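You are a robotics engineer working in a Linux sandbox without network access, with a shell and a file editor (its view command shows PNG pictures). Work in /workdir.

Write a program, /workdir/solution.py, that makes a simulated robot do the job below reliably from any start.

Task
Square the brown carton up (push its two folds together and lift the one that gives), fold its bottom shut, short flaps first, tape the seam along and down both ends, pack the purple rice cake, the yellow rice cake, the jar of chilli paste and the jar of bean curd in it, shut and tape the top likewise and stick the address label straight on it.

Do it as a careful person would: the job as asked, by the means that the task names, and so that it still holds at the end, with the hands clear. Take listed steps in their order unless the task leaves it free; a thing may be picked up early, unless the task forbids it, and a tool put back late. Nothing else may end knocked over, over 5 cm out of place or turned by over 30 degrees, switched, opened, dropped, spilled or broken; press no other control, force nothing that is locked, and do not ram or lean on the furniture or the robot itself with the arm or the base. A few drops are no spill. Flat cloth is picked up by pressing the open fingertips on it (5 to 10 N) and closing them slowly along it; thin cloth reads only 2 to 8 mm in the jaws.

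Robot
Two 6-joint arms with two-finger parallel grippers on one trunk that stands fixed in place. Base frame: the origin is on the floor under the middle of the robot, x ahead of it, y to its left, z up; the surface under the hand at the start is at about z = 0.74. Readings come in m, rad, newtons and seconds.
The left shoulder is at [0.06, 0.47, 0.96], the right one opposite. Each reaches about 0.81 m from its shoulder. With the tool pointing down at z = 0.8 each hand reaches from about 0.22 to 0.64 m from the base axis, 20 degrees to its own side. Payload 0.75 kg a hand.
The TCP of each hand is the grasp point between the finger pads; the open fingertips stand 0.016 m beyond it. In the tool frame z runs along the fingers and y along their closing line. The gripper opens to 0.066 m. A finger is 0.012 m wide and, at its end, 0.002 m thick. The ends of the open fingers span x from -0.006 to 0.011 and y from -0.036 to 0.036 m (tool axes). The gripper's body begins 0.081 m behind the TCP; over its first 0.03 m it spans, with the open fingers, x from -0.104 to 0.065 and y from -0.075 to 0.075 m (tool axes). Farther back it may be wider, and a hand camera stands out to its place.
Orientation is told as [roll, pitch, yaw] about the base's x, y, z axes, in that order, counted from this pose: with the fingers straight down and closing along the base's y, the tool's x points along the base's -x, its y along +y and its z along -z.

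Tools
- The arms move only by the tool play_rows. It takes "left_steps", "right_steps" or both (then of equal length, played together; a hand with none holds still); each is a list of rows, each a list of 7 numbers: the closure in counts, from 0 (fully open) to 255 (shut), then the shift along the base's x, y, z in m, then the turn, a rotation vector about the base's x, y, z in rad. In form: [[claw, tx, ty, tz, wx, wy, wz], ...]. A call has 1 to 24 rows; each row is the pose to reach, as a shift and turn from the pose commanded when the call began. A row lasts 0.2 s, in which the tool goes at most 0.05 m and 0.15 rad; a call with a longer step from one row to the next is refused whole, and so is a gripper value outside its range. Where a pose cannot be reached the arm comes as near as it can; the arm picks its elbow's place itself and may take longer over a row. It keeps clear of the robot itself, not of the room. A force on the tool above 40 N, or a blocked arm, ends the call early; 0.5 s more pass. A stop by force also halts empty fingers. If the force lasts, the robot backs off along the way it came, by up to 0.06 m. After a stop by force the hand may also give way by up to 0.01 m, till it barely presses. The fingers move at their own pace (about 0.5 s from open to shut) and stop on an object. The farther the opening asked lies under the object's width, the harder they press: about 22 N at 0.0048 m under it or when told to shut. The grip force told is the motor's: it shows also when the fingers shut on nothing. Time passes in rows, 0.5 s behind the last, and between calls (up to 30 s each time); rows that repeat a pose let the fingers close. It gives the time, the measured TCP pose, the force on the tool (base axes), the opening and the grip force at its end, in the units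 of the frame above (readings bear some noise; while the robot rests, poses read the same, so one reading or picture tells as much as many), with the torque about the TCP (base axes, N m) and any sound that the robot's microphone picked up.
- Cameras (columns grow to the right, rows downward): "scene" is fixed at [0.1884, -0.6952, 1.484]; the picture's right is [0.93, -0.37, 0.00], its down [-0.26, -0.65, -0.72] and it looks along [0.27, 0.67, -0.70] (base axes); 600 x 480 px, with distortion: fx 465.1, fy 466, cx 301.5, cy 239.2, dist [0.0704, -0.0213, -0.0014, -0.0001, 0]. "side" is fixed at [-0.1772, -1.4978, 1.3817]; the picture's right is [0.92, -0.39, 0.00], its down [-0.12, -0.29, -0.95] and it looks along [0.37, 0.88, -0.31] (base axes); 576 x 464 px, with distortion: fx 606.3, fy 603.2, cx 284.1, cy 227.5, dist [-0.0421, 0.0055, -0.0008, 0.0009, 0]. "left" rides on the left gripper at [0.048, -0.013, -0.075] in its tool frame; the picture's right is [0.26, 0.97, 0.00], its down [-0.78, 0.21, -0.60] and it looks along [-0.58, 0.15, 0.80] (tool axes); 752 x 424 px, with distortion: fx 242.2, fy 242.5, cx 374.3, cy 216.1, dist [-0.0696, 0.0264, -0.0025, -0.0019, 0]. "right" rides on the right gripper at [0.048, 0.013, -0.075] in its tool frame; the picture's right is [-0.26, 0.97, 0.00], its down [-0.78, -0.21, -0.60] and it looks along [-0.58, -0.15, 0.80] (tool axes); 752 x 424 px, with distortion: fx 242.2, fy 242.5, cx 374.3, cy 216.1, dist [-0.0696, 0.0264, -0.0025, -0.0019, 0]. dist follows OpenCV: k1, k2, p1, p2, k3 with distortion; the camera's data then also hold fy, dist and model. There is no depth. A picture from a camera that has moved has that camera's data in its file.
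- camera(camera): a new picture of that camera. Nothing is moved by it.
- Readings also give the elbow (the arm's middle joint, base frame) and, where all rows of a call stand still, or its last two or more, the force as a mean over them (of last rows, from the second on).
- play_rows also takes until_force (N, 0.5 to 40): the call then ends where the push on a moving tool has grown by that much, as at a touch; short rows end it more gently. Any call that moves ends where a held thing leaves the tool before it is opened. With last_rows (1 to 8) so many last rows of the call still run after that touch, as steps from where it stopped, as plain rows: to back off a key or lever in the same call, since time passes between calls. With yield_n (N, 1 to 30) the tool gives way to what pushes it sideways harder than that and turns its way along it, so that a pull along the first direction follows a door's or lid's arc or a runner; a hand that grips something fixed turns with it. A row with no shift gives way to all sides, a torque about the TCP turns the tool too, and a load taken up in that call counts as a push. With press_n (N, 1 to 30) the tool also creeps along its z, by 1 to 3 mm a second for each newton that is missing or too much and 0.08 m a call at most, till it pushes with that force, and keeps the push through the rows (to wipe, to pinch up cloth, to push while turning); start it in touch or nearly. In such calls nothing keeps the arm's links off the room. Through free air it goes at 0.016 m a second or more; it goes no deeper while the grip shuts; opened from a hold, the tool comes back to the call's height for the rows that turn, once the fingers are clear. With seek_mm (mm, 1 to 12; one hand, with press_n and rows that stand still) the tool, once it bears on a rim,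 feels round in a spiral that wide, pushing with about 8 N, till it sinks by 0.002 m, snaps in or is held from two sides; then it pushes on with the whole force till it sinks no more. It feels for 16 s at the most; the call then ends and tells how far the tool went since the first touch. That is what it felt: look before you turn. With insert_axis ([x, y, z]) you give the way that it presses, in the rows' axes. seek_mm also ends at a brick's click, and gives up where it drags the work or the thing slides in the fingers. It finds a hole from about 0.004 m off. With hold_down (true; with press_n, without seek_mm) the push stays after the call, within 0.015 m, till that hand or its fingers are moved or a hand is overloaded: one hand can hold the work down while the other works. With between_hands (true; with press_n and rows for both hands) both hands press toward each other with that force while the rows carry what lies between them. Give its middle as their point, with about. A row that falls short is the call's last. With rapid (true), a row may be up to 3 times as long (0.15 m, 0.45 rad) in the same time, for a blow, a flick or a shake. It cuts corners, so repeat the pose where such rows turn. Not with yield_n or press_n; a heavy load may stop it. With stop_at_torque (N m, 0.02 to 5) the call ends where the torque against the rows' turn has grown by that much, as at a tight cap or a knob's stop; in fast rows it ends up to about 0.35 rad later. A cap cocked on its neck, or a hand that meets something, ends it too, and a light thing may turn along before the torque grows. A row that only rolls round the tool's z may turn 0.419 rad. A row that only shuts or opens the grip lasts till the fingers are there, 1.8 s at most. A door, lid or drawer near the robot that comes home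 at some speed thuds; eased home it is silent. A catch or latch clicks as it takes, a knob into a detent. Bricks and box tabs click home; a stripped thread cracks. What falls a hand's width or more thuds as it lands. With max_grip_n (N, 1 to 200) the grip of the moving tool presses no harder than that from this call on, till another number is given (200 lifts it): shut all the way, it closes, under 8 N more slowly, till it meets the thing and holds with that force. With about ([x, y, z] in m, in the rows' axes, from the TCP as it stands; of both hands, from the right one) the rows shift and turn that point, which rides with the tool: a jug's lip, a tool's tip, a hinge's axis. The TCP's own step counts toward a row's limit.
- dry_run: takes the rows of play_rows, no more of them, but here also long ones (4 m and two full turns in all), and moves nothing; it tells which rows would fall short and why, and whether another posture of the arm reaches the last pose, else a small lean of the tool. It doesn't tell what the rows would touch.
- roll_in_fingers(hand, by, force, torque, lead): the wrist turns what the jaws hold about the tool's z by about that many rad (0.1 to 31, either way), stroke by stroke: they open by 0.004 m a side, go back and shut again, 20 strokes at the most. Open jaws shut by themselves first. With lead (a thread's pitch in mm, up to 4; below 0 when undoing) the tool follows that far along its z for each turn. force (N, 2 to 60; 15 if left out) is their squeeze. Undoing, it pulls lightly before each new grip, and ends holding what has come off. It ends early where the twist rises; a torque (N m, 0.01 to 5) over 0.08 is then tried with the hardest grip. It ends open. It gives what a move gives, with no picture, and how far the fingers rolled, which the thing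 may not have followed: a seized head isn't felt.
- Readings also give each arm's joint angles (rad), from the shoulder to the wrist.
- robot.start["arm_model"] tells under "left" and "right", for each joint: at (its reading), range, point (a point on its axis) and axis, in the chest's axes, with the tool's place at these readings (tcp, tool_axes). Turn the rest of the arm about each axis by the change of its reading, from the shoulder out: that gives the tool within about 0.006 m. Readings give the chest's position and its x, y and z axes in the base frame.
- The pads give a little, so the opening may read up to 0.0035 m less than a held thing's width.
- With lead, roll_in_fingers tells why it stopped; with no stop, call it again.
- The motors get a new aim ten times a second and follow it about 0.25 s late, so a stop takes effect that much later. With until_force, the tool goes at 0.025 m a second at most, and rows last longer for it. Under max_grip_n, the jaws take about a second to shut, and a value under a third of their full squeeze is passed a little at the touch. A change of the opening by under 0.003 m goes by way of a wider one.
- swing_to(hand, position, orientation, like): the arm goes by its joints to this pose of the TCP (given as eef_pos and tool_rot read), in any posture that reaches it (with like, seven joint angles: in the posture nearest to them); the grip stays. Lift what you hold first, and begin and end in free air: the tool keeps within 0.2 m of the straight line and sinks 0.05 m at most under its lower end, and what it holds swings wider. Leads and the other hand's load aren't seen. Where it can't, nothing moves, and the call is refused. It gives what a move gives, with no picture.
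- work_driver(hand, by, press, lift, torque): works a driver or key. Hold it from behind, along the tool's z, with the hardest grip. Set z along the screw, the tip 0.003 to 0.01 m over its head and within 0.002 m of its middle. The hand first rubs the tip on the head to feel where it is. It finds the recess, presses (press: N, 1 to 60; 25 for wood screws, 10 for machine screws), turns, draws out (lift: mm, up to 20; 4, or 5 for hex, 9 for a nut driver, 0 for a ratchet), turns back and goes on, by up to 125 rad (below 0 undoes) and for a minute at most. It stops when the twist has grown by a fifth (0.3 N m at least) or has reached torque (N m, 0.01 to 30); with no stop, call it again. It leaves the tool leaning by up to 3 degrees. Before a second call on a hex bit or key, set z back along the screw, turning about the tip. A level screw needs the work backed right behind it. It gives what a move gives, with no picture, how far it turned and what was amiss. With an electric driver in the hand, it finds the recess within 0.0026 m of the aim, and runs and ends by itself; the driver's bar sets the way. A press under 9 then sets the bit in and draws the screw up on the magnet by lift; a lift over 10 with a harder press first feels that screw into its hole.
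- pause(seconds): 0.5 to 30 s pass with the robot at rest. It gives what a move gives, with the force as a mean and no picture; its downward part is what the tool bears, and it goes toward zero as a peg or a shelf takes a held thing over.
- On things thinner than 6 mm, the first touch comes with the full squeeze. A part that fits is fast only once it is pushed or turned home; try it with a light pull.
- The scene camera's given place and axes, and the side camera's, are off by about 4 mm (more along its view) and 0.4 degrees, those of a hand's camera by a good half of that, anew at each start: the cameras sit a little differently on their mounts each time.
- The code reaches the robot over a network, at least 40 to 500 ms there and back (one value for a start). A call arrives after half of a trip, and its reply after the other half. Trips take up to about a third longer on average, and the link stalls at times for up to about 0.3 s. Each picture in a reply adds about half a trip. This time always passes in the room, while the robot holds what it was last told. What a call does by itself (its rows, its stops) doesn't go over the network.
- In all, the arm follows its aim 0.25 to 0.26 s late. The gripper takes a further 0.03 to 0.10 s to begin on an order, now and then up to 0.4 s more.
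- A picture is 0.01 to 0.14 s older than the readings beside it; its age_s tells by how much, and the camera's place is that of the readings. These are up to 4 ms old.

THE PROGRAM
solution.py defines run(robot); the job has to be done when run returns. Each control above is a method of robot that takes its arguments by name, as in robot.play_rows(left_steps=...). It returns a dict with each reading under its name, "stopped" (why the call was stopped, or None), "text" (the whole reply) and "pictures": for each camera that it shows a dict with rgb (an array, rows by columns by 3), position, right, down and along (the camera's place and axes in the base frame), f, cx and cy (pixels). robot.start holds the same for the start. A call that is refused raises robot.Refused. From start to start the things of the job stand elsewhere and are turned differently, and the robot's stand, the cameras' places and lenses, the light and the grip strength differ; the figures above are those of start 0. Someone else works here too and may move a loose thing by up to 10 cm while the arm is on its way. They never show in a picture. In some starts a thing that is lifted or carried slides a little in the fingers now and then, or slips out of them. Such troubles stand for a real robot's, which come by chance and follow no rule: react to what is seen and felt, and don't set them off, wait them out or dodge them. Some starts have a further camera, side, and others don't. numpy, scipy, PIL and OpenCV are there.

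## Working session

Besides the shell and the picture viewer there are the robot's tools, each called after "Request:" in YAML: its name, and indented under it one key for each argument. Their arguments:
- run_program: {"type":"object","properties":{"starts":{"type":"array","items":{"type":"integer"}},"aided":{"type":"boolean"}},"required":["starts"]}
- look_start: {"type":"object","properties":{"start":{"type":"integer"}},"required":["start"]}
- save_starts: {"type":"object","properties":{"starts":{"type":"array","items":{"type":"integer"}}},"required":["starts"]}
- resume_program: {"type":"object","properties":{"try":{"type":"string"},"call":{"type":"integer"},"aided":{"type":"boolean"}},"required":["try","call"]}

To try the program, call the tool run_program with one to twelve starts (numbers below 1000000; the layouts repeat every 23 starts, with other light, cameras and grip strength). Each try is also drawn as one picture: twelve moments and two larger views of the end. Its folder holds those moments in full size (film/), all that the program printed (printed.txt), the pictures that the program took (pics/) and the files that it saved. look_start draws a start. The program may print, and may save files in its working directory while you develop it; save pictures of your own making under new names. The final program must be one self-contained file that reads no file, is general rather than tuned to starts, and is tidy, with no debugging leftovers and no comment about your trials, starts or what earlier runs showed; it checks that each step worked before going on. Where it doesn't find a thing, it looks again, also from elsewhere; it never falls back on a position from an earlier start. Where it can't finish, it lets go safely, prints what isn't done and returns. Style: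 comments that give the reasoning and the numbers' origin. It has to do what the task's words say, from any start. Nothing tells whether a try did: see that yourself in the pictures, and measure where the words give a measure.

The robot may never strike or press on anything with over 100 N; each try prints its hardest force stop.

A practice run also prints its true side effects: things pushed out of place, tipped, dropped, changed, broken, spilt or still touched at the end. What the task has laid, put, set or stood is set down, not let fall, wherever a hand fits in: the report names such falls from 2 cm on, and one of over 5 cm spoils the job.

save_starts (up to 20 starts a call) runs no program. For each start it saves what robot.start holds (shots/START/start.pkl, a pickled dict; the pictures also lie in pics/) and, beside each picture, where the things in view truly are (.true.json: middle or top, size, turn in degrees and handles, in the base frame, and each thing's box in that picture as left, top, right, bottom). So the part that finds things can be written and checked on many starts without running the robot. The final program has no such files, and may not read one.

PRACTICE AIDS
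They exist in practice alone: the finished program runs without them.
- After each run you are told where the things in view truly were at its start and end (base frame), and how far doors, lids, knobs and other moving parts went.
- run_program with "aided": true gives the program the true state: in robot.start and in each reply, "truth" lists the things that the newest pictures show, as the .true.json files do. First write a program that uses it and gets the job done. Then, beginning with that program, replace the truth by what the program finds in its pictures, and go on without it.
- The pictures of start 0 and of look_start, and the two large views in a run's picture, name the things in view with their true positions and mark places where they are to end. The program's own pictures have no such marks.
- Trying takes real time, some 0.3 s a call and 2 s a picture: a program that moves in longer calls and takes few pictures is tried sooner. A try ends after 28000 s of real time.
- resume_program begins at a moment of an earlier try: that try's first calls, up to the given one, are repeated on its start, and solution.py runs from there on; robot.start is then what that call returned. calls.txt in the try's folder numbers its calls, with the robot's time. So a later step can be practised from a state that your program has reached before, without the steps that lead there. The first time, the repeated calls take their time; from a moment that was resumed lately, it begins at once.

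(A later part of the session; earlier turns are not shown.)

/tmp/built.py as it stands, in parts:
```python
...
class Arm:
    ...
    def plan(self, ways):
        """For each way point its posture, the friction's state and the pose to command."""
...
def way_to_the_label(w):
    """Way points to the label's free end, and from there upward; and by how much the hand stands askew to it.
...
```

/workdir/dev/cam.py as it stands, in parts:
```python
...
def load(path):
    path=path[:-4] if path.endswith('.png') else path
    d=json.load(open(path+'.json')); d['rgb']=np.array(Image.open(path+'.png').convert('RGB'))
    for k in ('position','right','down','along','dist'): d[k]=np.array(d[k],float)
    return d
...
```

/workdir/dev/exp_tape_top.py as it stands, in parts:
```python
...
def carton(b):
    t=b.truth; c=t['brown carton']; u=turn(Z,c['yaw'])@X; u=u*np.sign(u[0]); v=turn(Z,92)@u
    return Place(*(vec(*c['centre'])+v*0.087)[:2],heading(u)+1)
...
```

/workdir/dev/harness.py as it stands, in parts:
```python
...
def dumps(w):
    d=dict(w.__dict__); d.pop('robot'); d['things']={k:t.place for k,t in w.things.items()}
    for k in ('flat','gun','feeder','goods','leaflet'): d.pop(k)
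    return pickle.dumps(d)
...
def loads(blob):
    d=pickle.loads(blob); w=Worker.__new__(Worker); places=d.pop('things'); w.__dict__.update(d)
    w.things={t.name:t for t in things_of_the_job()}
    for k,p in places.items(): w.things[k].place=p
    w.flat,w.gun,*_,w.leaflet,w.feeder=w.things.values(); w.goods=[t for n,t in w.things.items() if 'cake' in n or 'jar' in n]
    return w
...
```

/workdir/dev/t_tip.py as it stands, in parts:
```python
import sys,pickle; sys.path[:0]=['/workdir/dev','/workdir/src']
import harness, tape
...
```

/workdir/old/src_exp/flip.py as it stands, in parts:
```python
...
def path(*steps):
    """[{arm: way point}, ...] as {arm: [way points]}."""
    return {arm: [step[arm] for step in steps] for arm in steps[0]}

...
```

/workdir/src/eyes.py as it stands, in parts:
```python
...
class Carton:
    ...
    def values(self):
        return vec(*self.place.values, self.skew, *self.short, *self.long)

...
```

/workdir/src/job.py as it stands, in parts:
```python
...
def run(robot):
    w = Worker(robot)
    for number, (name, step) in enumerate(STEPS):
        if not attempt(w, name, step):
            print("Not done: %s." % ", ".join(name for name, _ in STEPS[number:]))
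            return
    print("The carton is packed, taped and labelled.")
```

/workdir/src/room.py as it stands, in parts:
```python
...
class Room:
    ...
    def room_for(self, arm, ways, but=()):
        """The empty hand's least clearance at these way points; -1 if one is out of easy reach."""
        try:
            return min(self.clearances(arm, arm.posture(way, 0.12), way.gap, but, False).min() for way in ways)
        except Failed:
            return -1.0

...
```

View /workdir/pics/t.png

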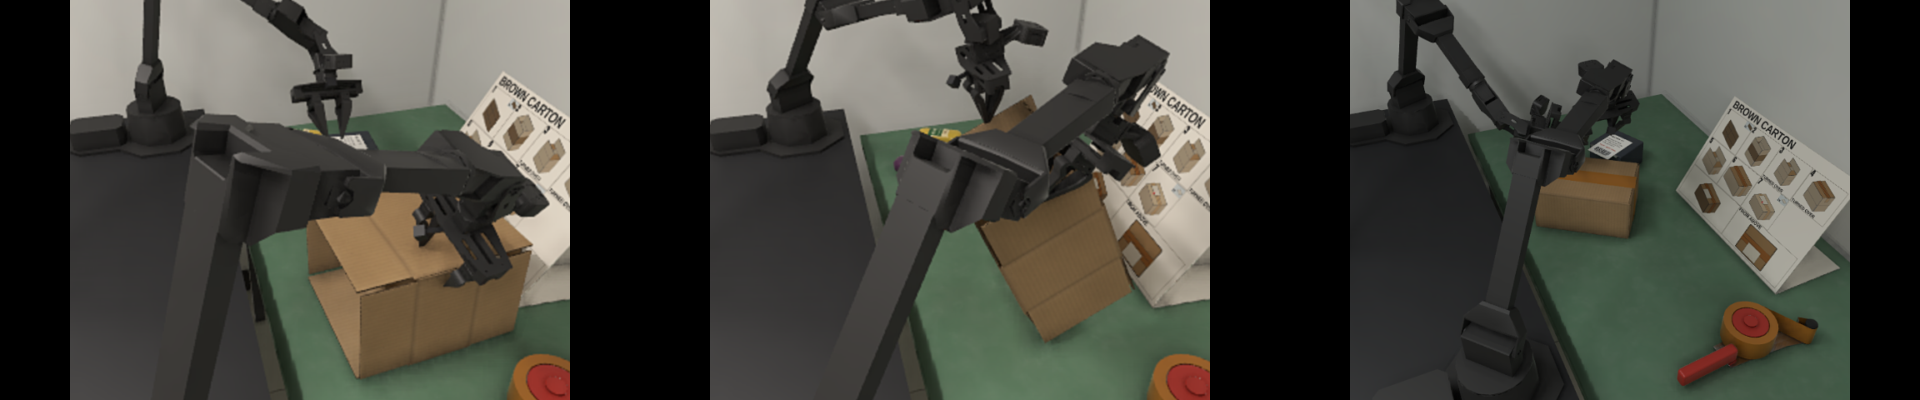

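```bash
cd /workdir; cat > dev/built_marks.py <<'E'
import sys,io,pickle; sys.path[:0]=['/workdir/dev','/workdir/src']
import job, harness
from job import *
def state(run,stage):
    class U(pickle.Unpickler):
        def persistent_load(s,name): return getattr(job,name)
    t,blob=pickle.load(open('/workdir/runs/%s/marks_built.pkl'%run.replace('_','_start'),'rb'))[stage]
    return harness.loads(pickle.dumps(U(io.BytesIO(blob)).load()))
E
cat > /tmp/t83.py <<'E'
import sys; sys.path[:0]=['/workdir/dev']
from built_marks import *
for s in (83,79,80,81,82,84,85,86,87,88,94):
    w=state('097_%d'%s,'taping the top')
    a,b,askew=way_to_the_label(w); ways=a+b
    print(s,w.carton.place.values.round(3),w.plan.packing.values.round(3),w.feeder.place.values.round(3),askew,'%.3f'%w.room.room_for(w.left,ways,[w.feeder.name]),'no carton %.3f'%w.room.room_for(w.left,ways,[w.feeder.name,'carton']), round(np.degrees(np.arcsin(-a[2].R[2,2]))))
E
python3 /tmp/t83.py; sed -n 1,50p src/square.py; grep -n "def room_for" -A22 src/room.py
```

```text
83 [  0.422   0.011 -35.507] [  0.4    -0.025 -32.   ] [ 0.569  0.185 21.111] 25 0.001 no carton 0.084 55
79 [  0.401  -0.026 -27.284] [  0.4    -0.025 -32.   ] [ 0.504  0.26  24.128] 0 0.024 no carton 0.034 30
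80 [  0.406  -0.018 -31.559] [  0.4    -0.025 -32.   ] [0.517 0.349 5.17 ] 0 0.026 no carton 0.026 30
81 [  0.39   -0.027 -27.922] [  0.4    -0.025 -32.   ] [ 0.545  0.228 -3.164] 0 0.046 no carton 0.046 30
82 [  0.398   0.021 -36.821] [  0.4    -0.025 -32.   ] [0.527 0.334 9.859] 0 0.039 no carton 0.039 30
84 [  0.405  -0.013 -32.37 ] [  0.4    -0.025 -32.   ] [ 0.557  0.23  -0.14 ] 0 0.044 no carton 0.057 30
85 [  0.389  -0.022 -29.782] [  0.4    -0.025 -32.   ] [0.504 0.297 0.791] 0 0.012 no carton 0.012 30
86 [  0.397  -0.018 -33.356] [  0.4    -0.025 -32.   ] [ 0.56   0.288 11.614] 0 0.049 no carton 0.060 30
87 [  0.396  -0.022 -29.08 ] [  0.4    -0.025 -32.   ] [ 0.595  0.257 17.06 ] 0 0.036 no carton 0.078 30
88 [  0.387  -0.027 -31.395] [  0.4    -0.025 -32.   ] [0.553 0.291 0.345] 0 0.053 no carton 0.053 30
94 [  0.392  -0.057 -37.634] [  0.388  -0.085 -38.   ] [ 0.394  0.153 18.63 ] 5 0.003 no carton 0.003 55
from goods import *

# ---------------------------------------------------------------- squaring the carton up


def see_flat(w):
    if not w.find(w.flat, w.stand_back(w.flat.place.centre * vec(0, 1, 1) + X * max(w.flat.place.centre[0], 0.36)), 0.2):
        raise Failed("the flat carton is not to be seen")


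def slide_flat(w):
    """Slide the flat carton to its place under both hands' fingertips, which grip better than the table."""
    goal, gun = w.plan.flat, gun_shape(w.gun.place)

    def room_for_hands(place):
        return min(w.room.room_for(arm, [arm.eased(way)], [w.flat.name]) for arm, way in beside_the_folds(w, place).items())

    for _ in range(4):
        start = w.flat.place
        if start.near(goal, 0.012, 4) and room_for_hands(start) > min(room_for_hands(goal) - 0.005, 0.006):
            return
        v = np.clip(0.43 - (start.centre[0] + goal.centre[0]) / 2, -0.09, 0.09)

        def fingers(place, height=0.0, force=0.0):
            return {arm: Way(place.at(-apart * arm.side, v, 0.011 + height), frame(lean(unit(place.v + place.u * arm.side), 20), -place.v),
                             FINGERTIP, -Z * force, 0.03) for arm in w.arms}

        for apart in (0.165, 0.14, 0.115):
            if all(w.room.room_for(arm, [arm.eased(way)], [w.flat.name]) > 0.012 for arm, way in fingers(start).items()):
                break
        # Sideways first or last, whichever keeps farther from the gun.
        corner = max((start.toward(goal, 0.5), Place(start.centre[0], *goal.values[1:]), Place(*start.values[:1], goal.centre[1], start.yaw)),
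                     key=lambda place: min(separation(flat_shape(place.toward(end, t)), gun) for end in (start, goal) for t in (0, 0.5, 0.9)))
        w.travel(fingers(start, 0.06))
        w.go(fingers(start, 0.01))
        sunk = w.bear(fingers(start, 0.004, 6), 0.02)
        w.move([{arm: way.moved(-Z * (sunk[arm] + 0.002)) for arm, way in fingers(place, 0.004, 6).items()} for place in (corner, goal)],
               step=0.012, swing=0.03)
        w.go({arm: Way(arm.point(FINGERTIP) + Z * 0.05, arm.goal.R, FINGERTIP) for arm in w.arms})
        w.note(w.flat, goal)
        see_flat(w)
    if not w.flat.place.near(goal, 0.015, 5):
        raise Failed("the flat carton would not slide to its place")


def at_the_foot(w, heel, angle, force=0.0):
    """The left fingertips as a stop for the left wall's foot; the hand leans away as the wall rises."""
    u, tilt = w.tube[0].u, np.interp(angle, [36, 80], [6, 50])
    return Way(heel + u * 0.012 * (1 - cos_sin(tilt)[0]), frame(lean(u, tilt), -u), HEEL, u * force, 0.03)

195:    def room_for(self, arm, ways, but=()):
196-        """The empty hand's least clearance at these way points; -1 if one is out of easy reach."""
197-        try:
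198-            return min(self.clearances(arm, arm.posture(way, 0.12), way.gap, but, False).min() for way in ways)
199-        except Failed:
200-            return -1.0
201-
202-    def route(self, arm, way, margin=0.03):
203-        """Postures from the arm's present one to the way point: up, across and down as far as needed."""
204-        start, end = arm.q_goal, arm.posture(arm.eased(way))
205-
206-        def lifted(q, height):
207-            p, R, places, _ = arm.fk(q)
208-            wrist = places[3] + Z * height - arm.shoulder
209-            room = np.sqrt(max(0.585 ** 2 - wrist[2] ** 2, 0)) / np.hypot(*wrist[:2])
210-            return arm.nearest(p + Z * height - wrist * vec(1, 1, 0) * max(1 - room, 0), R, q) if height else q
211-
212-        def shortfall(a, b, *ends):
213-            """By how much the leg comes nearer to any thing than the margin, or than its fixed ends are to that thing."""
214-            least = np.min([self.clearances(arm, q) for q in np.linspace(a, b, int(np.abs(b - a).max() / 0.06) + 2)], axis=0)
215-            wanted = np.min([0 * least + margin] + [self.clearances(arm, q) - 0.003 for q in ends], axis=0)
216-            return max((wanted - least).max(), 0)
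217-
```

```bash
cd /workdir; for s in 80 81 94; do echo == $s; grep -E "roll_on_wall|lay_near|bare \[|align" runs/097_start$s/trace.txt | awk '{print} /bare/{exit}' | cut -c6-110 | awk '/lay_near/{n=1} n||/align/' | awk '!/roll_on_wall:2285/{if(p)print p; p=""; print; f=0; next} {if(!f)print; else p=$0; f=1}'; done; grep -h -E "roll_on_wall:26[23]|lay_near_wall:306" runs/096_start7[24]/trace.txt | grep -v true | awk '{print $3,$5,$6,$7,$8}' | head -24
```

```text
== 80
#222 on carton align:2228 [0.    0.004 0.004 0.025 0.013 0.009]
#246 on carton align:2228 [-0.002 -0.009 -0.001 -0.033  0.025 -0.011]
#252 on carton align:2228 [-0.002 -0.006 -0.001 -0.032  0.037 -0.011]
#265 lay_near_wall:2332 r p311,-34,971 e-1,-4,-5 F-1,0,-3 w21.7 g30
#266 lay_near_wall:2333 r p314,-29,959 e3,0,8 F0,1,8 w22.9 g30
#267 lay_near_wall:2333 r p311,-31,959 e0,-1,1 F0,0,1 w22.9 g31
#268 lay_near_wall:2334 r p254,7,950 e4,2,20 F-1,1,7 w22.9 g31
#269 lay_near_wall:2335 l p397,-89,961 e-4,-3,1 F-3,4,-1 w65.9
#273 lay_near_wall:2337 l p393,-90,932 e-7,-3,2 F-1,3,18 w65.8
#274 lay_near_wall:2340 r p262,8,950 e6,0,20 F-1,-4,4 w22.9 g32
#275 roll_on_wall:2285 r p291,-12,943 e30,-17,13 F-1,5,1 w22.9 g31
#284 roll_on_wall:2285 r p294,-13,943 e1,1,13 F-11,8,3 w22.8 g31
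#285 roll_on_wall:2289 r p302,-24,966 e9,-11,-3 F-5,1,-6 w22.2 g31
#286 lay_near_wall:2342 r p280,-8,973 e2,-3,3 F1,-4,-3 w22.1 g30
#287 lay_near_wall:2340 r p280,-14,950 e8,2,20 F-2,3,7 w23.0 g32
#288 roll_on_wall:2285 r p297,-30,943 e20,-11,13 F-6,4,0 w22.5 g31
#293 roll_on_wall:2285 r p298,-29,943 e4,0,13 F-10,8,1 w22.4 g31
#294 roll_on_wall:2289 r p320,-51,970 e23,-21,1 F-1,0,-6 w21.6 g31
#295 lay_near_wall:2342 r p282,-24,968 e1,-3,-2 F1,-4,-4 w21.6 g31
#296 lay_near_wall:2344 r p289,-13,946 e4,1,16 F-1,2,6 w23.1 g31
#297 lay_near_wall:2345 r p336,-45,921 e35,-21,26 F0,1,6 w24.5 g31
#298 lay_near_wall:2346 r p343,-44,912 e42,-21,15 F1,5,4 w25.7 g31
#299 lay_near_wall:2347 r p278,-12,982 e-1,-1,-5 F0,-3,-7 w21.7 g31
bare ['-122,-12', '-122,-30', '-122,-46']
== 81
#311 on carton align:2228 [ 0.002 -0.008  0.001 -0.015 -0.012  0.008]
#335 on carton align:2228 [-0.001 -0.007 -0.001 -0.037 -0.006 -0.029]
#347 lay_near_wall:2332 r p316,-29,980 e0,-1,4 F0,1,-2 w21.8 g33
#348 lay_near_wall:2333 r p317,-27,955 e1,1,4 F0,1,4 w21.8 g33
#349 lay_near_wall:2333 r p316,-28,954 e0,0,-1 F0,-1,1 w21.8 g33
#350 lay_near_wall:2334 r p258,11,928 e1,0,4 F0,0,-4 w21.7 g33
#351 lay_near_wall:2335 l p397,-91,959 e-4,-1,-1 F-4,6,-1 w65.7
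#354 lay_near_wall:2337 l p398,-93,938 e-3,-3,0 F-1,2,17 w65.6
#355 lay_near_wall:2340 r p266,11,930 e3,-2,5 F2,-5,-5 w21.7 g33
#356 roll_on_wall:2285 r p276,4,926 e8,-5,1 F-6,9,-4 w21.9 g33
#360 roll_on_wall:2285 r p282,0,927 e1,-1,2 F-8,9,-3 w23.0 g32
#361 roll_on_wall:2289 r p312,-21,970 e30,-21,6 F0,1,-5 w22.9 g34
#362 lay_near_wall:2342 r p269,5,970 e2,-5,5 F1,-5,-5 w22.9 g33
#363 lay_near_wall:2340 r p263,-2,928 e3,-1,4 F0,3,-4 w22.8 g33
#364 roll_on_wall:2285 r p277,-10,925 e12,-6,0 F-5,7,-5 w23.2 g32
#368 roll_on_wall:2285 r p280,-12,925 e1,0,1 F-9,10,-4 w23.7 g33
#369 roll_on_wall:2289 r p310,-34,972 e32,-20,8 F0,0,-5 w23.3 g33
#370 lay_near_wall:2342 r p266,-5,971 e2,-2,6 F1,-5,-4 w23.0 g33
#371 lay_near_wall:2344 r p271,2,928 e2,-2,4 F0,0,-3 w22.9 g33
#372 lay_near_wall:2345 r p284,-8,896 e1,-1,6 F-8,5,-1 w23.8 g33
#373 lay_near_wall:2346 r p280,-4,899 e-3,3,7 F-10,9,0 w24.3 g33
#374 lay_near_wall:2347 r p265,5,988 e3,-2,1 F1,-5,-6 w21.9 g33
bare ['122,-12']
== 94
#256 on carton align:2228 [ 0.    -0.003 -0.003 -0.008  0.057 -0.045]
#281 on carton align:2228 [-0.005 -0.007 -0.    -0.029  0.06  -0.024]
#294 lay_near_wall:2332 r p345,17,985 e-5,3,9 F0,1,-4 w21.6 g33
#295 lay_near_wall:2333 r p345,18,952 e-5,4,1 F0,0,1 w21.6 g33
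#296 lay_near_wall:2334 r p285,51,933 e-2,3,9 F-1,1,-3 w21.6 g33
#297 lay_near_wall:2335 l p436,-42,961 e-3,-1,1 F-4,4,-1 w66.1
#301 lay_near_wall:2337 l p434,-44,931 e-4,-2,1 F2,-1,17 w65.7
#302 lay_near_wall:2340 r p292,53,934 e-2,2,10 F1,-6,-5 w21.6 g33
#303 roll_on_wall:2285 r p332,30,938 e33,-18,15 F-1,6,-4 w21.6 g33
#318 roll_on_wall:2285 r p351,19,938 e1,0,15 F-9,7,-2 w21.6 g33
#319 roll_on_wall:2289 r p357,14,962 e6,-5,0 F-4,2,-10 w22.6 g33
#320 lay_near_wall:2342 r p333,30,974 e-2,3,11 F0,-4,-4 w22.6 g33
#321 lay_near_wall:2340 r p331,24,944 e2,8,21 F-2,6,0 w21.7 g33
#322 roll_on_wall:2285 r p352,5,937 e18,-8,14 F-3,5,-5 w21.7 g33
#327 roll_on_wall:2285 r p354,4,938 e3,0,15 F-8,6,-2 w21.7 g33
#328 roll_on_wall:2289 r p356,-1,954 e2,-4,-8 F-5,3,-12 w22.6 g33
#329 lay_near_wall:2342 r p335,14,971 e-3,3,8 F1,-5,-4 w22.5 g33
#330 lay_near_wall:2344 r p344,25,945 e2,7,22 F-1,1,2 w21.7 g33
#331 lay_near_wall:2345 r p364,19,928 e7,10,40 F-10,5,6 w22.0 g33
#332 lay_near_wall:2346 r p409,-9,927 e51,-18,37 F0,1,4 w22.1 g33
#333 lay_near_wall:2347 r p337,24,996 e1,2,9 F-2,-4,-7 w21.7 g33
bare ['-122,-12', '-122,-30', '-122,-46']
roll_on_wall:262 p499.8,-136.6,884.1 e1,-1,-5 F13,-3,-3 w23
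roll_on_wall:263 p498.5,-135.2,935.5 e0,1,2 F2,-7,-6 w24
roll_on_wall:262 p508.2,-124.5,913.4 e3,1,0 F10,-6,-7 w24
roll_on_wall:263 p506.0,-123.8,922.6 e1,2,-11 F8,-7,-6 w24
lay_near_wall:306 p319.7,-8.3,961.3 e1,2,10 F-1,1,9 w23
lay_near_wall:306 p316.1,-9.2,961.6 e-3,1,0 F1,0,2 w23
roll_on_wall:262 p273.7,24.3,926.4 e-7,3,-6 F-9,11,-3 w23
roll_on_wall:263 p275.9,22.3,963.0 e-5,1,-9 F-7,5,-6 w23
roll_on_wall:262 p270.0,12.8,926.0 e-4,2,-7 F-8,11,-5 w24
roll_on_wall:262 p270.0,12.0,932.3 e0,-1,0 F-5,0,-5 w24
roll_on_wall:263 p270.3,10.9,966.7 e0,-2,-5 F-5,4,-6 w24
roll_on_wall:262 p516.8,-78.3,801.6 e1,0,-5 F15,-1,-4 w23
roll_on_wall:263 p517.3,-77.9,851.2 e1,0,0 F3,-7,-6 w23
roll_on_wall:262 p522.6,-65.4,829.6 e0,2,-1 F5,-6,-6 w24
roll_on_wall:263 p521.2,-66.5,845.1 e-1,1,-6 F8,-6,-6 w24
lay_near_wall:306 p332.7,41.7,877.3 e1,3,9 F-1,0,7 w22
lay_near_wall:306 p329.9,40.5,876.4 e-2,1,-1 F2,1,1 w23
roll_on_wall:262 p282.0,73.1,844.3 e-11,5,-3 F-9,11,-6 w23
roll_on_wall:263 p284.8,71.7,879.9 e-8,3,-6 F-7,5,-8 w24
roll_on_wall:262 p276.4,60.4,841.4 e-10,3,-6 F-9,11,-4 w24
roll_on_wall:262 p277.2,61.2,850.7 e0,-1,3 F-5,-3,-5 w24
roll_on_wall:263 p284.0,56.6,891.0 e6,-6,5 F-3,3,-2 w24
roll_on_wall:262 p509.8,-119.8,884.7 e-2,0,-4 F15,-3,-3 w24
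roll_on_wall:263 p506.5,-118.4,927.2 e-5,2,-7 F13,-1,-5 w24
```

```bash
cd /workdir; wc -l src/*.py; cat src/tape.py
```

```text
   258 src/core.py
   387 src/eyes.py
   262 src/fold.py
   209 src/goods.py
    44 src/job.py
   112 src/label.py
   150 src/motion.py
    54 src/pack.py
   227 src/room.py
   189 src/sight.py
   276 src/square.py
   395 src/tape.py
  2563 total
from pack import *

# ---------------------------------------------------------------- taping

# The fingers take the gun's handle here, leaning toward the roller; once lifted it droops between the
# pads until the handle's end rests against the hand.
GRIP_ON_GUN, PICK_LEANS, HELD_LEAN = vec(-0.05, HANDLE[1], 0), (34, 42), 54


def way_up_from(w, place):
    """Way points from the grasp on the lying gun upward, 0.02 m apart; none if it cannot be taken from there.

    The hand leans further as it rises, which keeps its wrist bent and the drooping gun level.
    The forearm cannot quite make half a turn, so the hand may have to stand a little askew."""
    first = np.interp(place.centre[0], [0.43, 0.52], PICK_LEANS)
    for askew in sorted(range(-24, 25, 3), key=abs):
        ways = [Way(place.at(GRIP_ON_GUN[0] + 4 * up ** 2, GRIP_ON_GUN[1], GUN_HEIGHT + up),
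                    turn(Z, askew) @ place.axes @ frame(lean(X, first + 200 * up), X)) for up in np.arange(6) * 0.02]
        postures = w.right.postures(ways, 0.13)
        if len(postures) == len(ways) and postures[:, 3].min() > 0:
            return ways
    return []


def way_round(w, lifted):
    """From the lifted gun on: its nose sinks until the fingers point down, then it is swung round low beside the carton.

    So its weight always keeps the handle against the hand and never pries the fingers apart."""
    pivot = vec(0.42, np.clip(w.carton.place.centre[1] - 0.335, -0.45, -0.39), 0.96)
    return [Way(lifted.p + (pivot - lifted.p) * t, turn(Z, yaw) @ frame(lean(X, tilt), X))
            for t, yaw, tilt in ((0.4, 40, 48), (0.8, 45, 25), (1, 60, 0), (1, 130, 0), (1, 200, 0))]


def grip_fallen_gun(w, paths):
    """Of the paths(place), choose the first that touches nothing else, and grip the gun lightly where it begins."""
    gun, right = w.gun, w.right

    def first_possible():
        for ways in paths(gun.place):
            ways = [right.eased(way) for way in ways]
            postures = right.postures(ways, 0.03)
            if len(postures) == len(ways) and min(w.room.clearances(right, q, 0.05, [gun.name]).min() for q in postures) > 0:
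                return ways
        raise Failed("the gun lies out of reach")

    shape, seen = gun.shape, gun.place
    w.travel({right: first_possible()[0].moved(Z * 0.1, gap=FULL_OPENING)})
    if not w.find(gun, [w.view("right", right)], 0.03, right) or gun.shape is not shape or not gun.place.near(seen, 0.03, 15):
        gun.shape, gun.place = shape, seen
    ways = first_possible()
    w.go({right: ways[0].moved(Z * 0.05)}, within=0.003)
    w.move({right: ways[0]}, step=0.012)
    w.move({right: ways[0].moved(gap=0.0)}, hold=4, max_grip_n=12)
    return ways


def tip_gun_over(w):
    """A gun that stands on its edge is rolled over by its handle until it falls; onto its plate, if the hand has room."""
    gun, right, plate = w.gun, w.right, np.sign(w.gun.shape.roll)

    def rolling(place):
        for side, tilt, face in itertools.product((plate, -plate), (0, 20, -20), (1, -1)):
            edge, R = place.at(v=side * GUN_HEIGHT), frame(lean(place.u, tilt), place.u * face)
            yield [Way(edge + over @ (gun.shape.point(place, HANDLE) - edge), over @ R)
                   for angle in range(0, 51, 10) for over in [turn(place.u, -side * angle)]]

    ways = grip_fallen_gun(w, rolling)
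    w.move({right: ways[1:]}, step=0.012)
    w.grip(right, 0.05, max_grip_n=200)
    w.move({right: ways[-1].moved(ways[-1].R[:, 2] * -0.05)}, step=0.015)
    gun.shape = gun_shape


def lay_gun_at(w, goal):
    """Lifted by the end of its handle in a light grip, the gun hangs; from there it is laid down on its plate."""
    gun, right = w.gun, w.right
    # -1 if it lies on its hub: it then goes end over end.
    face = cos_sin(gun.shape.roll)[0]

    def raised(place, angle, tilt, face=1.0):
        """The gun turns about its nose, 0.15 m ahead of its middle and 0.285 m from the fingers."""
        c, s = cos_sin(angle)
        return Way(place.at(0.15 - 0.285 * c + GUN_HEIGHT * s, HANDLE[1] * face, 0.285 * s + GUN_HEIGHT * c),
                   place.axes @ frame(lean(X, tilt), -X * face))

    def lifting(place):
        """Meanwhile the nose is drawn to where the arm reaches high enough."""
        back = X * min(0.56 - place.at(0.15)[0], 0)
        for askew, tilt in itertools.product((0, 12, -12), (0, 20, -20, 35, -35)):
            yield [Way(way.p + back * t, turn(Z, askew) @ way.R)
                   for t in np.linspace(0, 1, 7) for way in [raised(place, 90 * t, tilt * (1 - t), face)]]

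    up = grip_fallen_gun(w, lifting)
    if right.width > 0.012:
        right.carry(gun, 3.0, np.zeros(3), box(Z * 0.19, np.eye(3), (0.06, 0.12, 0.19)))
        w.room.drop(gun.name)
        w.move({right: up + [up[-1].moved(Z * 0.03)]}, step=0.02)
        # Likewise it is laid down nearby, and then pushed along.
        start = goal.moved(u=0.46 - goal.centre[0])
        down = [raised(start, angle, angle / 3) for angle in range(90, -1, -15)]
        w.travel({right: down[0].moved(Z * 0.03)}, pace=0.6)
        w.move({right: down + [raised(max(start, goal, key=lambda place: place.centre[0]), 0, 0)]}, step=0.02)
        right.empty()
        gun.shape = gun_shape
        w.note(gun, goal)
    w.grip(right, 0.06, max_grip_n=200)
    w.go({right: right.goal.moved(Z * 0.08)})


def right_the_gun(w):
    """A gun that has slipped from the fingers or been moved may lie anywhere and on any side.

    It goes to its place, turned if need be so that it can be taken from there with 12 degrees to spare."""
    gun, place = w.gun, w.plan.gun or w.gun.place
    goal = w.plan.gun = next((place.moved(yaw=yaw) for yaw in range(0, 61, 4) if way_up_from(w, place.moved(yaw=yaw - 12))), place)
    for _ in range(6):
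        w.find_again(gun, w.right)
        if gun.shape is gun_shape and gun.place.near(goal, 0.05, 180) and abs(wrap(goal.yaw - gun.place.yaw)) < 15 and way_up_from(w, gun.place):
            gun.fell = False
            return
        if abs(gun.shape.roll) == 90:
            tip_gun_over(w)
        else:
            lay_gun_at(w, goal)
    raise Failed("the gun could not be laid at its place")


def take_gun(w):
    gun, right = w.gun, w.right
    for _ in range(6):
        if gun.fell or not way_up_from(w, gun.place):
            right_the_gun(w)
        planned = gun.place
        w.travel({right: way_up_from(w, planned)[4].moved(gap=0.06)})
        if not w.find(gun, [w.view("right", right)], 0.15, right):
            w.find_again(gun, right)
        ways = way_up_from(w, gun.place)
        if not (ways and gun.place.near(planned, 0.015, 6)):
            continue
        w.go({right: ways[2].moved(Z * 0.01)}, within=0.002)
        ways = w.find(gun, [w.view("right", right)], 0.03, right) and way_up_from(w, gun.place)
        if not ways:
            continue
        w.go({right: ways[2]}, within=0.002)
        if w.move({right: ways[1]}, step=0.01) and right.behind()[2] > -0.008 and w.move({right: ways[0]}, step=0.01):
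            w.move({right: ways[0].moved(gap=0.0)}, hold=4, max_grip_n=10)
            if 0.017 < right.width < 0.027:
                # It goes back to where it was first taken from, as this hand's readings tell that.
                w.plan.gun = w.plan.gun or gun.place
                in_hand = frame(lean(X, HELD_LEAN), X)
                points = np.vstack([part[::5] for part in GUN[1:]])
                right.carry(gun, 4.5, (vec(0.035, -0.01, 0) - GRIP_ON_GUN) @ in_hand, (points - GRIP_ON_GUN) @ in_hand)
                w.room.drop(gun.name)
                w.go({right: ways[1:4]}, step=0.012)
                w.grip(right, 0.0, max_grip_n=200)
                w.go({right: ways[4:]}, step=0.015)
                w.go({right: way_round(w, ways[-1])}, swing=0.13)
                return
            w.grip(right, 0.06)
        w.go({right: ways[2:]})
    raise Failed("the gun could not be gripped")


def put_gun_back(w):
    """Its drooping nose meets the table first, which turns it level again."""
    right, ways = w.right, way_up_from(w, w.plan.gun)
    back = way_round(w, ways[-1])[::-1]
    w.travel({right: back[0]}, pace=0.7)
    w.go({right: back[1:] + ways[-1:]}, swing=0.13)
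    w.move({right: ways[::-1]}, step=0.01)
    right.empty()
    w.grip(right, 0.06)
    w.note(w.gun, w.plan.gun)
    w.go({right: ways[1:5]})


class Stroke:
    """The gun's way along the seam toward the robot, told as that of its roller.

    x counts from the carton's middle along the stroke, z from its top; `lean` is how far the handle leads."""

    def __init__(self, carton):
        self.carton, self.aside, self.yaw = carton, 0.0, 0.0
        self.in_hand = frame(lean(X, HELD_LEAN), X)
        self.roller = (ROLLER - GRIP_ON_GUN) @ self.in_hand

    def way(self, x, z, lean, push=0.0, down=0.0):
        c, s = cos_sin(lean)
        u = self.carton.place.u
        nose, blade = u * s - Z * c, Z * s + u * c
        # It stands a little askew, so that each push keeps its handle against the hand; the other way it would pivot between the pads.
        R = turn(Z, self.yaw) @ turn(u, 1.5) @ np.column_stack([nose, blade, np.cross(nose, blade)]) @ self.in_hand
        force = -u * push - Z * down
        # The pads give, so the gun turns back under the push, by a radian for 18 N m.
        axle = self.in_hand[2]
        give = axle * (np.cross(self.roller, -force @ R) @ axle) / 18
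        # The wrist gives too, by some 0.005 m to the right.
        return Way(self.carton.at(-x, 0.005 + self.aside, z), R, rot(give) @ self.roller, force)

    def align(self, w, rolling=False):
        """Measure where the roller truly is against the carton; returns by how much it was off.

        While it rolls on the top, its height is known."""
        right, views, behind = w.right, w.look(w.left), (GREEN, LIGHT, CREAM)
        roller, axes, seam = right.point(right.goal.point), right.R @ self.in_hand.T, self.carton.place.axes
        if rolling:
            roller[2] = self.carton.at(z=ROLLER_RADIUS + 0.001)[2]

        def gun(_, *error):
            return [roller + seam @ error[:3] + (points - ROLLER) @ (rot(seam @ error[3:]) @ axes).T for points in GUN[:4]]

        error = w.fit_on_carton(views, gun, (0.015, 0.02, 0.002 if rolling else 0.015) + (0.06,) * 3,
                                lambda parts, box: outlines_of(views, parts, (RED, ORANGE), box, behind=behind, slack=0.04), behind, views[1:])
        if error is None:
            raise Failed("the gun does not show")
        shift = error[:3] * (1, 1, not rolling)
        self.roller = self.roller + seam @ shift @ right.R
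        self.in_hand = self.in_hand @ rot(-error[3] * seam[:, 0] @ right.R)
        return np.linalg.norm(shift * (0.5, 1, 1))


def gap_between_flaps(view, carton):
    """How far to the side the gap between the raised long flaps lies; 0 if it does not show.

    Their cut edges show the corrugation, so they are two lines of high contrast some 0.035 m apart."""
    best = (0.05, 0.0)
    for slant in np.linspace(-0.09, 0.09, 13):
        lines, _ = contrast_along(view, carton.place, carton.rim + FLAP * cos_sin(np.mean(carton.long))[0], 0.06, slant)
        for width in range(24, 50):
            pairs = np.minimum(lines[:-width], lines[width:])
            best = max(best, (pairs.max(), (pairs.argmax() + width / 2) * 0.001 - 0.06))
    return best[1]


def draw_tape(w):
    """One strip up the far wall, along the seam and down the near wall, while the left hand holds the carton.

    The tape sticks where the roller bears with some 4 N within 0.015 m of the seam; the joints' friction takes a part of
    each push. On the walls no camera sees the roller, so it goes over them more than once, a little to either side;
    and further to the sides where an earlier strip has left the near wall bare."""
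    carton, (left, right) = w.carton, w.arms
    stroke = Stroke(carton)
    way, u, v = stroke.way, carton.place.u, carton.place.v
    wall, top = LENGTH / 2 + BOARD / 2 + ROLLER_RADIUS, ROLLER_RADIUS + 0.002

    def on_both_flaps(aside, height):
        return Way(carton.at(-0.08, aside, height + 0.003), frame(lean(u, 42), -Z), HEEL, gap=FULL_OPENING)

    def behind_the_gun(aside, height):
        return Way(carton.at(0.02, aside, height + 0.003), frame(lean(unit(u * 0.6 - v), 38), Z), TOE, gap=FULL_OPENING)

    def holding(brace=0.0):
        """The left hand's push, with a part against that of the roller."""
        return u * brace - Z * 13

    def hold(way):
        """The last step goes down, so that the joints' friction adds to the push."""
        w.bear({left: way.moved(push=-Z * 9)}, 0.025)
        w.move({left: left.goal.moved(-Z * 0.002, push=holding())})

    def roll_on_wall(x, heights, lean, push, pry):
        """Bear on an end wall at the first height and roll through the others. Returns where the wall is.

        The way point creeps on from short of the wall, which adds some 1 N a step, until the arm bears with the
        whole push or the gun pries the fingers apart by `pry`; beyond that it would pivot between them."""
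        inward, widest = np.sign(push), right.width + pry
        x -= inward * 0.012
        for _ in range(16):
            w.move({right: way(x, heights[0], lean, push)}, step=0.006)
            ahead = -right.behind() @ unit(right.goal.push) * (right.width < widest)
            x += inward * min(ahead, 0.004)
            if abs(ahead) < 0.003:
                w.move({right: [way(x, z, lean, push) for z in heights[1:]]}, step=0.005)
                return x
        raise Failed("the roller finds no wall to bear on")

    def lay_far_wall():
        """The gun leans far back, so that its plate clears the rim even where it gives in the fingers."""
        stroke.yaw = -5
        for stroke.aside, push, back, heights in ((-0.006, 8, -24, (-0.048, -0.003)), (0.006, 10, -28, (-0.024, -0.05, -0.003))):
            w.go({right: [way(-wall - 0.028, 0.035, -5), way(-wall - 0.028, -0.01, -10), way(-wall - 0.022, heights[0], back)]}, within=0.003)
            w.move({left: left.goal.moved(push=holding(push / 2))})
            far = roll_on_wall(-wall, heights, back, push, 0.0024)
            w.move({right: way(far, 0.018, -20, 6)}, step=0.007)
            w.move({right: way(far, 0.04, -10), left: left.goal.moved(push=holding())}, step=0.01)
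        stroke.aside = stroke.yaw = 0.0

    def lay_top():
        """The gun stays upright over its roller, so that the push does not twist it in the fingers.

        The roller goes out to both edges from within, where it cannot catch on the rim."""
        for _ in range(3):
            w.go({right: way(-0.085, 0.035, 12)})
            level = top - w.bear({right: way(-0.085, top, 12, 0, 11)}, 0.03)[right]
            off = stroke.align(w, rolling=True)
            w.go({right: right.goal.moved(Z * 0.012, push=Z * 0)})
            if off < 0.008:
                break
        w.go({right: way(-0.09, level + 0.01, 12)})
        w.move({right: [way(-0.09, level, 12, 0, 11), way(-0.128, level, 12, 0, 11), way(-0.128, level + 0.015, 12), way(-0.095, level + 0.01, 12)]}, step=0.008)
        w.move({right: [way(-0.095, level, 12, 0, 11), way(-0.065, level, 14, 1, 11)]}, step=0.008)
        w.go({left: [on_both_flaps(0, 0.03), on_both_flaps(0.15, 0.05)]})
        w.move({right: way(0.075, level, 18, 1, 11)}, step=0.01)
        w.travel({left: behind_the_gun(0.105, 0.05)})
        w.go({left: behind_the_gun(0.055, 0.02)})
        hold(behind_the_gun(0.055, 0))
        w.move({right: [way(0.124, level, 20, 1, 11), way(0.115, level + 0.018, 22)]}, step=0.008)

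    def lay_near_wall():
        """The handle leads as far as the arms' plate allows, so that the roll clears the rim; tipping the
        gun back onto its blade cuts the tape. The left fingers hold in line with the push.

        Under the push the roller lies up to 0.025 m lower than it reads, so it rolls up until it is surely past the rim."""
        stroke.yaw = 5
        steep = next((angle for angle in (64, 61, 58, 55) if w.room.room_for(right, [way(wall, -0.05, angle).moved(gap=0.022)], ["carton"]) > 0), 52)
        w.go({right: way(0.085, top + 0.025, steep)})
        rim = -w.bear({right: way(0.085, top, steep, 0, 6)}, 0.035)[right]
        w.move({right: [way(x, rim + z, steep) for x, z in ((0.085, top + 0.012), (wall + 0.022, top + 0.006), (wall + 0.022, -0.015))]}, step=0.012)
        w.go({left: [behind_the_gun(0.055, 0.02), behind_the_gun(0, 0.02)]})
        hold(behind_the_gun(0, 0))
        w.move({left: left.goal.moved(push=holding(-3))})
        near = wall
        for stroke.aside in (0.022, -0.022, 0.005, -0.008)[0 if any(x < -LENGTH / 2 for x, _ in carton.bare) else 2:]:
            w.move({right: way(near + 0.018, rim - 0.015, steep)}, step=0.012)
            near = roll_on_wall(near, rim + vec(-0.015, -0.048, 0.024), steep, -7, 0.0019)
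            w.move({right: way(near + 0.018, rim + 0.025, steep)}, step=0.007)
        stroke.aside = 0.0
        w.move({right: way(near + 0.018, rim - 0.015, steep)}, step=0.012)
        w.move({right: [way(near, rim + z, steep, -8) for z in (-0.015, -0.05)]}, step=0.006)
        w.move({right: way(near, rim - 0.048, 31, -7)}, step=0.01)
        w.move({right: [way(near + 0.015, rim - 0.045, 30), way(near + 0.025, 0.05, 30)]}, step=0.01)

    # A finger has to land on each flap; the carton then centres itself under them.
    w.travel({left: on_both_flaps(0, 0.09)})
    aside = gap_between_flaps(w.view("left", left), carton) if max(carton.long) < 70 else 0.0
    w.go({left: on_both_flaps(aside, 0.062)}, within=0.002)
    w.move({left: on_both_flaps(aside, 0.03).moved(push=-Z * 5)}, step=0.01)
    hold(on_both_flaps(aside, 0))
    w.expect(long=(90, 90))
    w.travel({right: way(-wall - 0.03, 0.035, 8)}, pace=0.7)
    for _ in range(3):
        w.go({right: way(-wall - 0.03, 0.035, 8)}, within=0.003)
        if stroke.align(w) < 0.012:
            break
    lay_far_wall()
    lay_top()
    lay_near_wall()
    w.go({right: way(0.1, 0.1, 25).moved(-v * 0.15), left: behind_the_gun(0.055, 0.08)})


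def bare_spots(w):
    """The places (u, z) on the seam and down both ends where the pictures show card instead of tape."""
    carton = w.carton
    u, v = carton.place.u, carton.place.v
    views = w.stand_back(carton.at())
    w.see_carton(views, long=((90, 90), (52, 52)))
    if min(carton.long) < 70:
        raise Failed("the tape does not hold the flaps down")
    w.travel({w.left: w.gaze(w.left, carton.at(-LENGTH / 2), u - v * 0.6, 25, 0.17),
              w.right: w.gaze(w.right, carton.at(LENGTH / 2), v - u * 0.75, 30, 0.16)})
    views += w.look(*w.arms)[1:]
    views = [Fit(carton.shape, carton.values, (0.001, 0.001) + (0.3,) * 6,
                 outlines_of([view], carton.shape(*carton.values), (BROWN, ORANGE), w.gun.shape(w.gun.place))).corrected(view)
             for view in views]
    spots = [(x, BOARD / 2, Z) for x in np.arange(-0.11, 0.111, 0.02)]
    spots += [(end * (LENGTH + BOARD) / 2, z, u * end) for end in (-1, 1) for z in (-0.012, -0.03, -0.046)]
    bare = []
    for x, z, normal in spots:
        # Tape is redder and less blue than the card on either side of it, where it does not glare.
        points, votes = vec(*[carton.at(x, y, z) for y in (-0.055, -0.045, 0.045, 0.055, -0.012, -0.007, 0.007, 0.012)]), 0.0
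        for view in views:
            toward = view.position - points[-1]
            card = view.sample(view.shows(BROWN, ORANGE), points, False)
            if unit(toward) @ normal > 0.25 and card[:4].sum() >= 2 and card[4:].sum() >= 3:
                warmth = view.sample(view.shade, points) @ vec(1, -1)
                more = np.median(warmth[4:][card[4:]]) - np.median(warmth[:4][card[:4]])
                votes += (1.5 if more > 0.15 else -1 if abs(more) < 0.07 else 0) * (unit(toward) @ normal) / np.linalg.norm(toward)
        if votes < 0:
            bare.append((x, z))
    return bare


def tape_shut(w):
    check_long_flaps(w)
    take_gun(w)
    draw_tape(w)
    try:
        put_gun_back(w)
    except Slipped:
        # The strip is laid by now, so the step need not be begun anew.
        with contextlib.suppress(Failed):
            right_the_gun(w)
    w.carton.bare = bare_spots(w)
    if w.carton.bare:
        raise Failed("the tape leaves a part of the seam bare")
```

```bash
cd /workdir; diff old/src_096/tape.py src/tape.py; cat src/job.py
```

```text
239c239,240
<     each push. On the walls no camera sees the roller, so it goes over them more than once, a little to either side."""
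---
>     each push. On the walls no camera sees the roller, so it goes over them more than once, a little to either side;
>     and further to the sides where an earlier strip has left the near wall bare."""
260,264c261,275
<     def roll_on_wall(x, heights, lean, push):
<         """Bear on an end wall at the first height and roll through the others. Returns where the wall is."""
<         x += np.sign(push) * w.bear({right: way(x, heights[0], lean, push)}, 0.045)[right]
<         w.move({right: [way(x, z, lean, push) for z in heights[1:]]}, step=0.005)
<         return x
---
>     def roll_on_wall(x, heights, lean, push, pry):
>         """Bear on an end wall at the first height and roll through the others. Returns where the wall is.
> 
>         The way point creeps on from short of the wall, which adds some 1 N a step, until the arm bears with the
>         whole push or the gun pries the fingers apart by `pry`; beyond that it would pivot between them."""
>         inward, widest = np.sign(push), right.width + pry
>         x -= inward * 0.012
>         for _ in range(16):
>             w.move({right: way(x, heights[0], lean, push)}, step=0.006)
>             ahead = -right.behind() @ unit(right.goal.push) * (right.width < widest)
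>             x += inward * min(ahead, 0.004)
>             if abs(ahead) < 0.003:
>                 w.move({right: [way(x, z, lean, push) for z in heights[1:]]}, step=0.005)
>                 return x
>         raise Failed("the roller finds no wall to bear on")
272c283
<             far = roll_on_wall(-wall, heights, back, push)
---
>             far = roll_on_wall(-wall, heights, back, push, 0.0024)
312c323
<         for stroke.aside in (0.005, -0.008):
---
>         for stroke.aside in (0.022, -0.022, 0.005, -0.008)[0 if any(x < -LENGTH / 2 for x, _ in carton.bare) else 2:]:
314c325
<             near = roll_on_wall(near, rim + vec(-0.015, -0.048, 0.024), steep, -7)
---
>             near = roll_on_wall(near, rim + vec(-0.015, -0.048, 0.024), steep, -7, 0.0019)
382c393,394
<     if bare_spots(w):
---
>     w.carton.bare = bare_spots(w)
>     if w.carton.bare:
from label import *

# ---------------------------------------------------------------- the job

STEPS = [("finding the things", Worker.survey), ("clearing the place", clear_the_place),
         ("squaring the carton up", square_up), ("standing it on its top", stand_on_its_top),
         ("folding the bottom", fold_bottom), ("taping the bottom", tape_shut), ("turning it over", turn_over),
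         ("packing", pack), ("folding the top", fold_top), ("taping the top", tape_shut), ("sticking the label on", stick_label)]
TRIES = 6


def let_go(w):
    """Draw both hands back and set down what they hold."""
    w.withdraw()
    for _ in range(2):
        try:
            if w.left.held:
                set_aside(w, w.left.held, packing_pitch(w.left.held))
            if w.right.held:
                put_gun_back(w)
            return
        except (Failed, w.robot.Refused):
            w.withdraw()


def attempt(w, name, step):
    """Each step begins with a look at how things are, so after a trouble it is simply begun anew."""
    for _ in range(TRIES):
        try:
            step(w)
            return True
        except (Failed, w.robot.Refused) as trouble:
            print("Trouble with %s: %s." % (name, trouble))
            let_go(w)
    return False


def run(robot):
    w = Worker(robot)
    for number, (name, step) in enumerate(STEPS):
        if not attempt(w, name, step):
            print("Not done: %s." % ", ".join(name for name, _ in STEPS[number:]))
            return
    print("The carton is packed, taped and labelled.")
```

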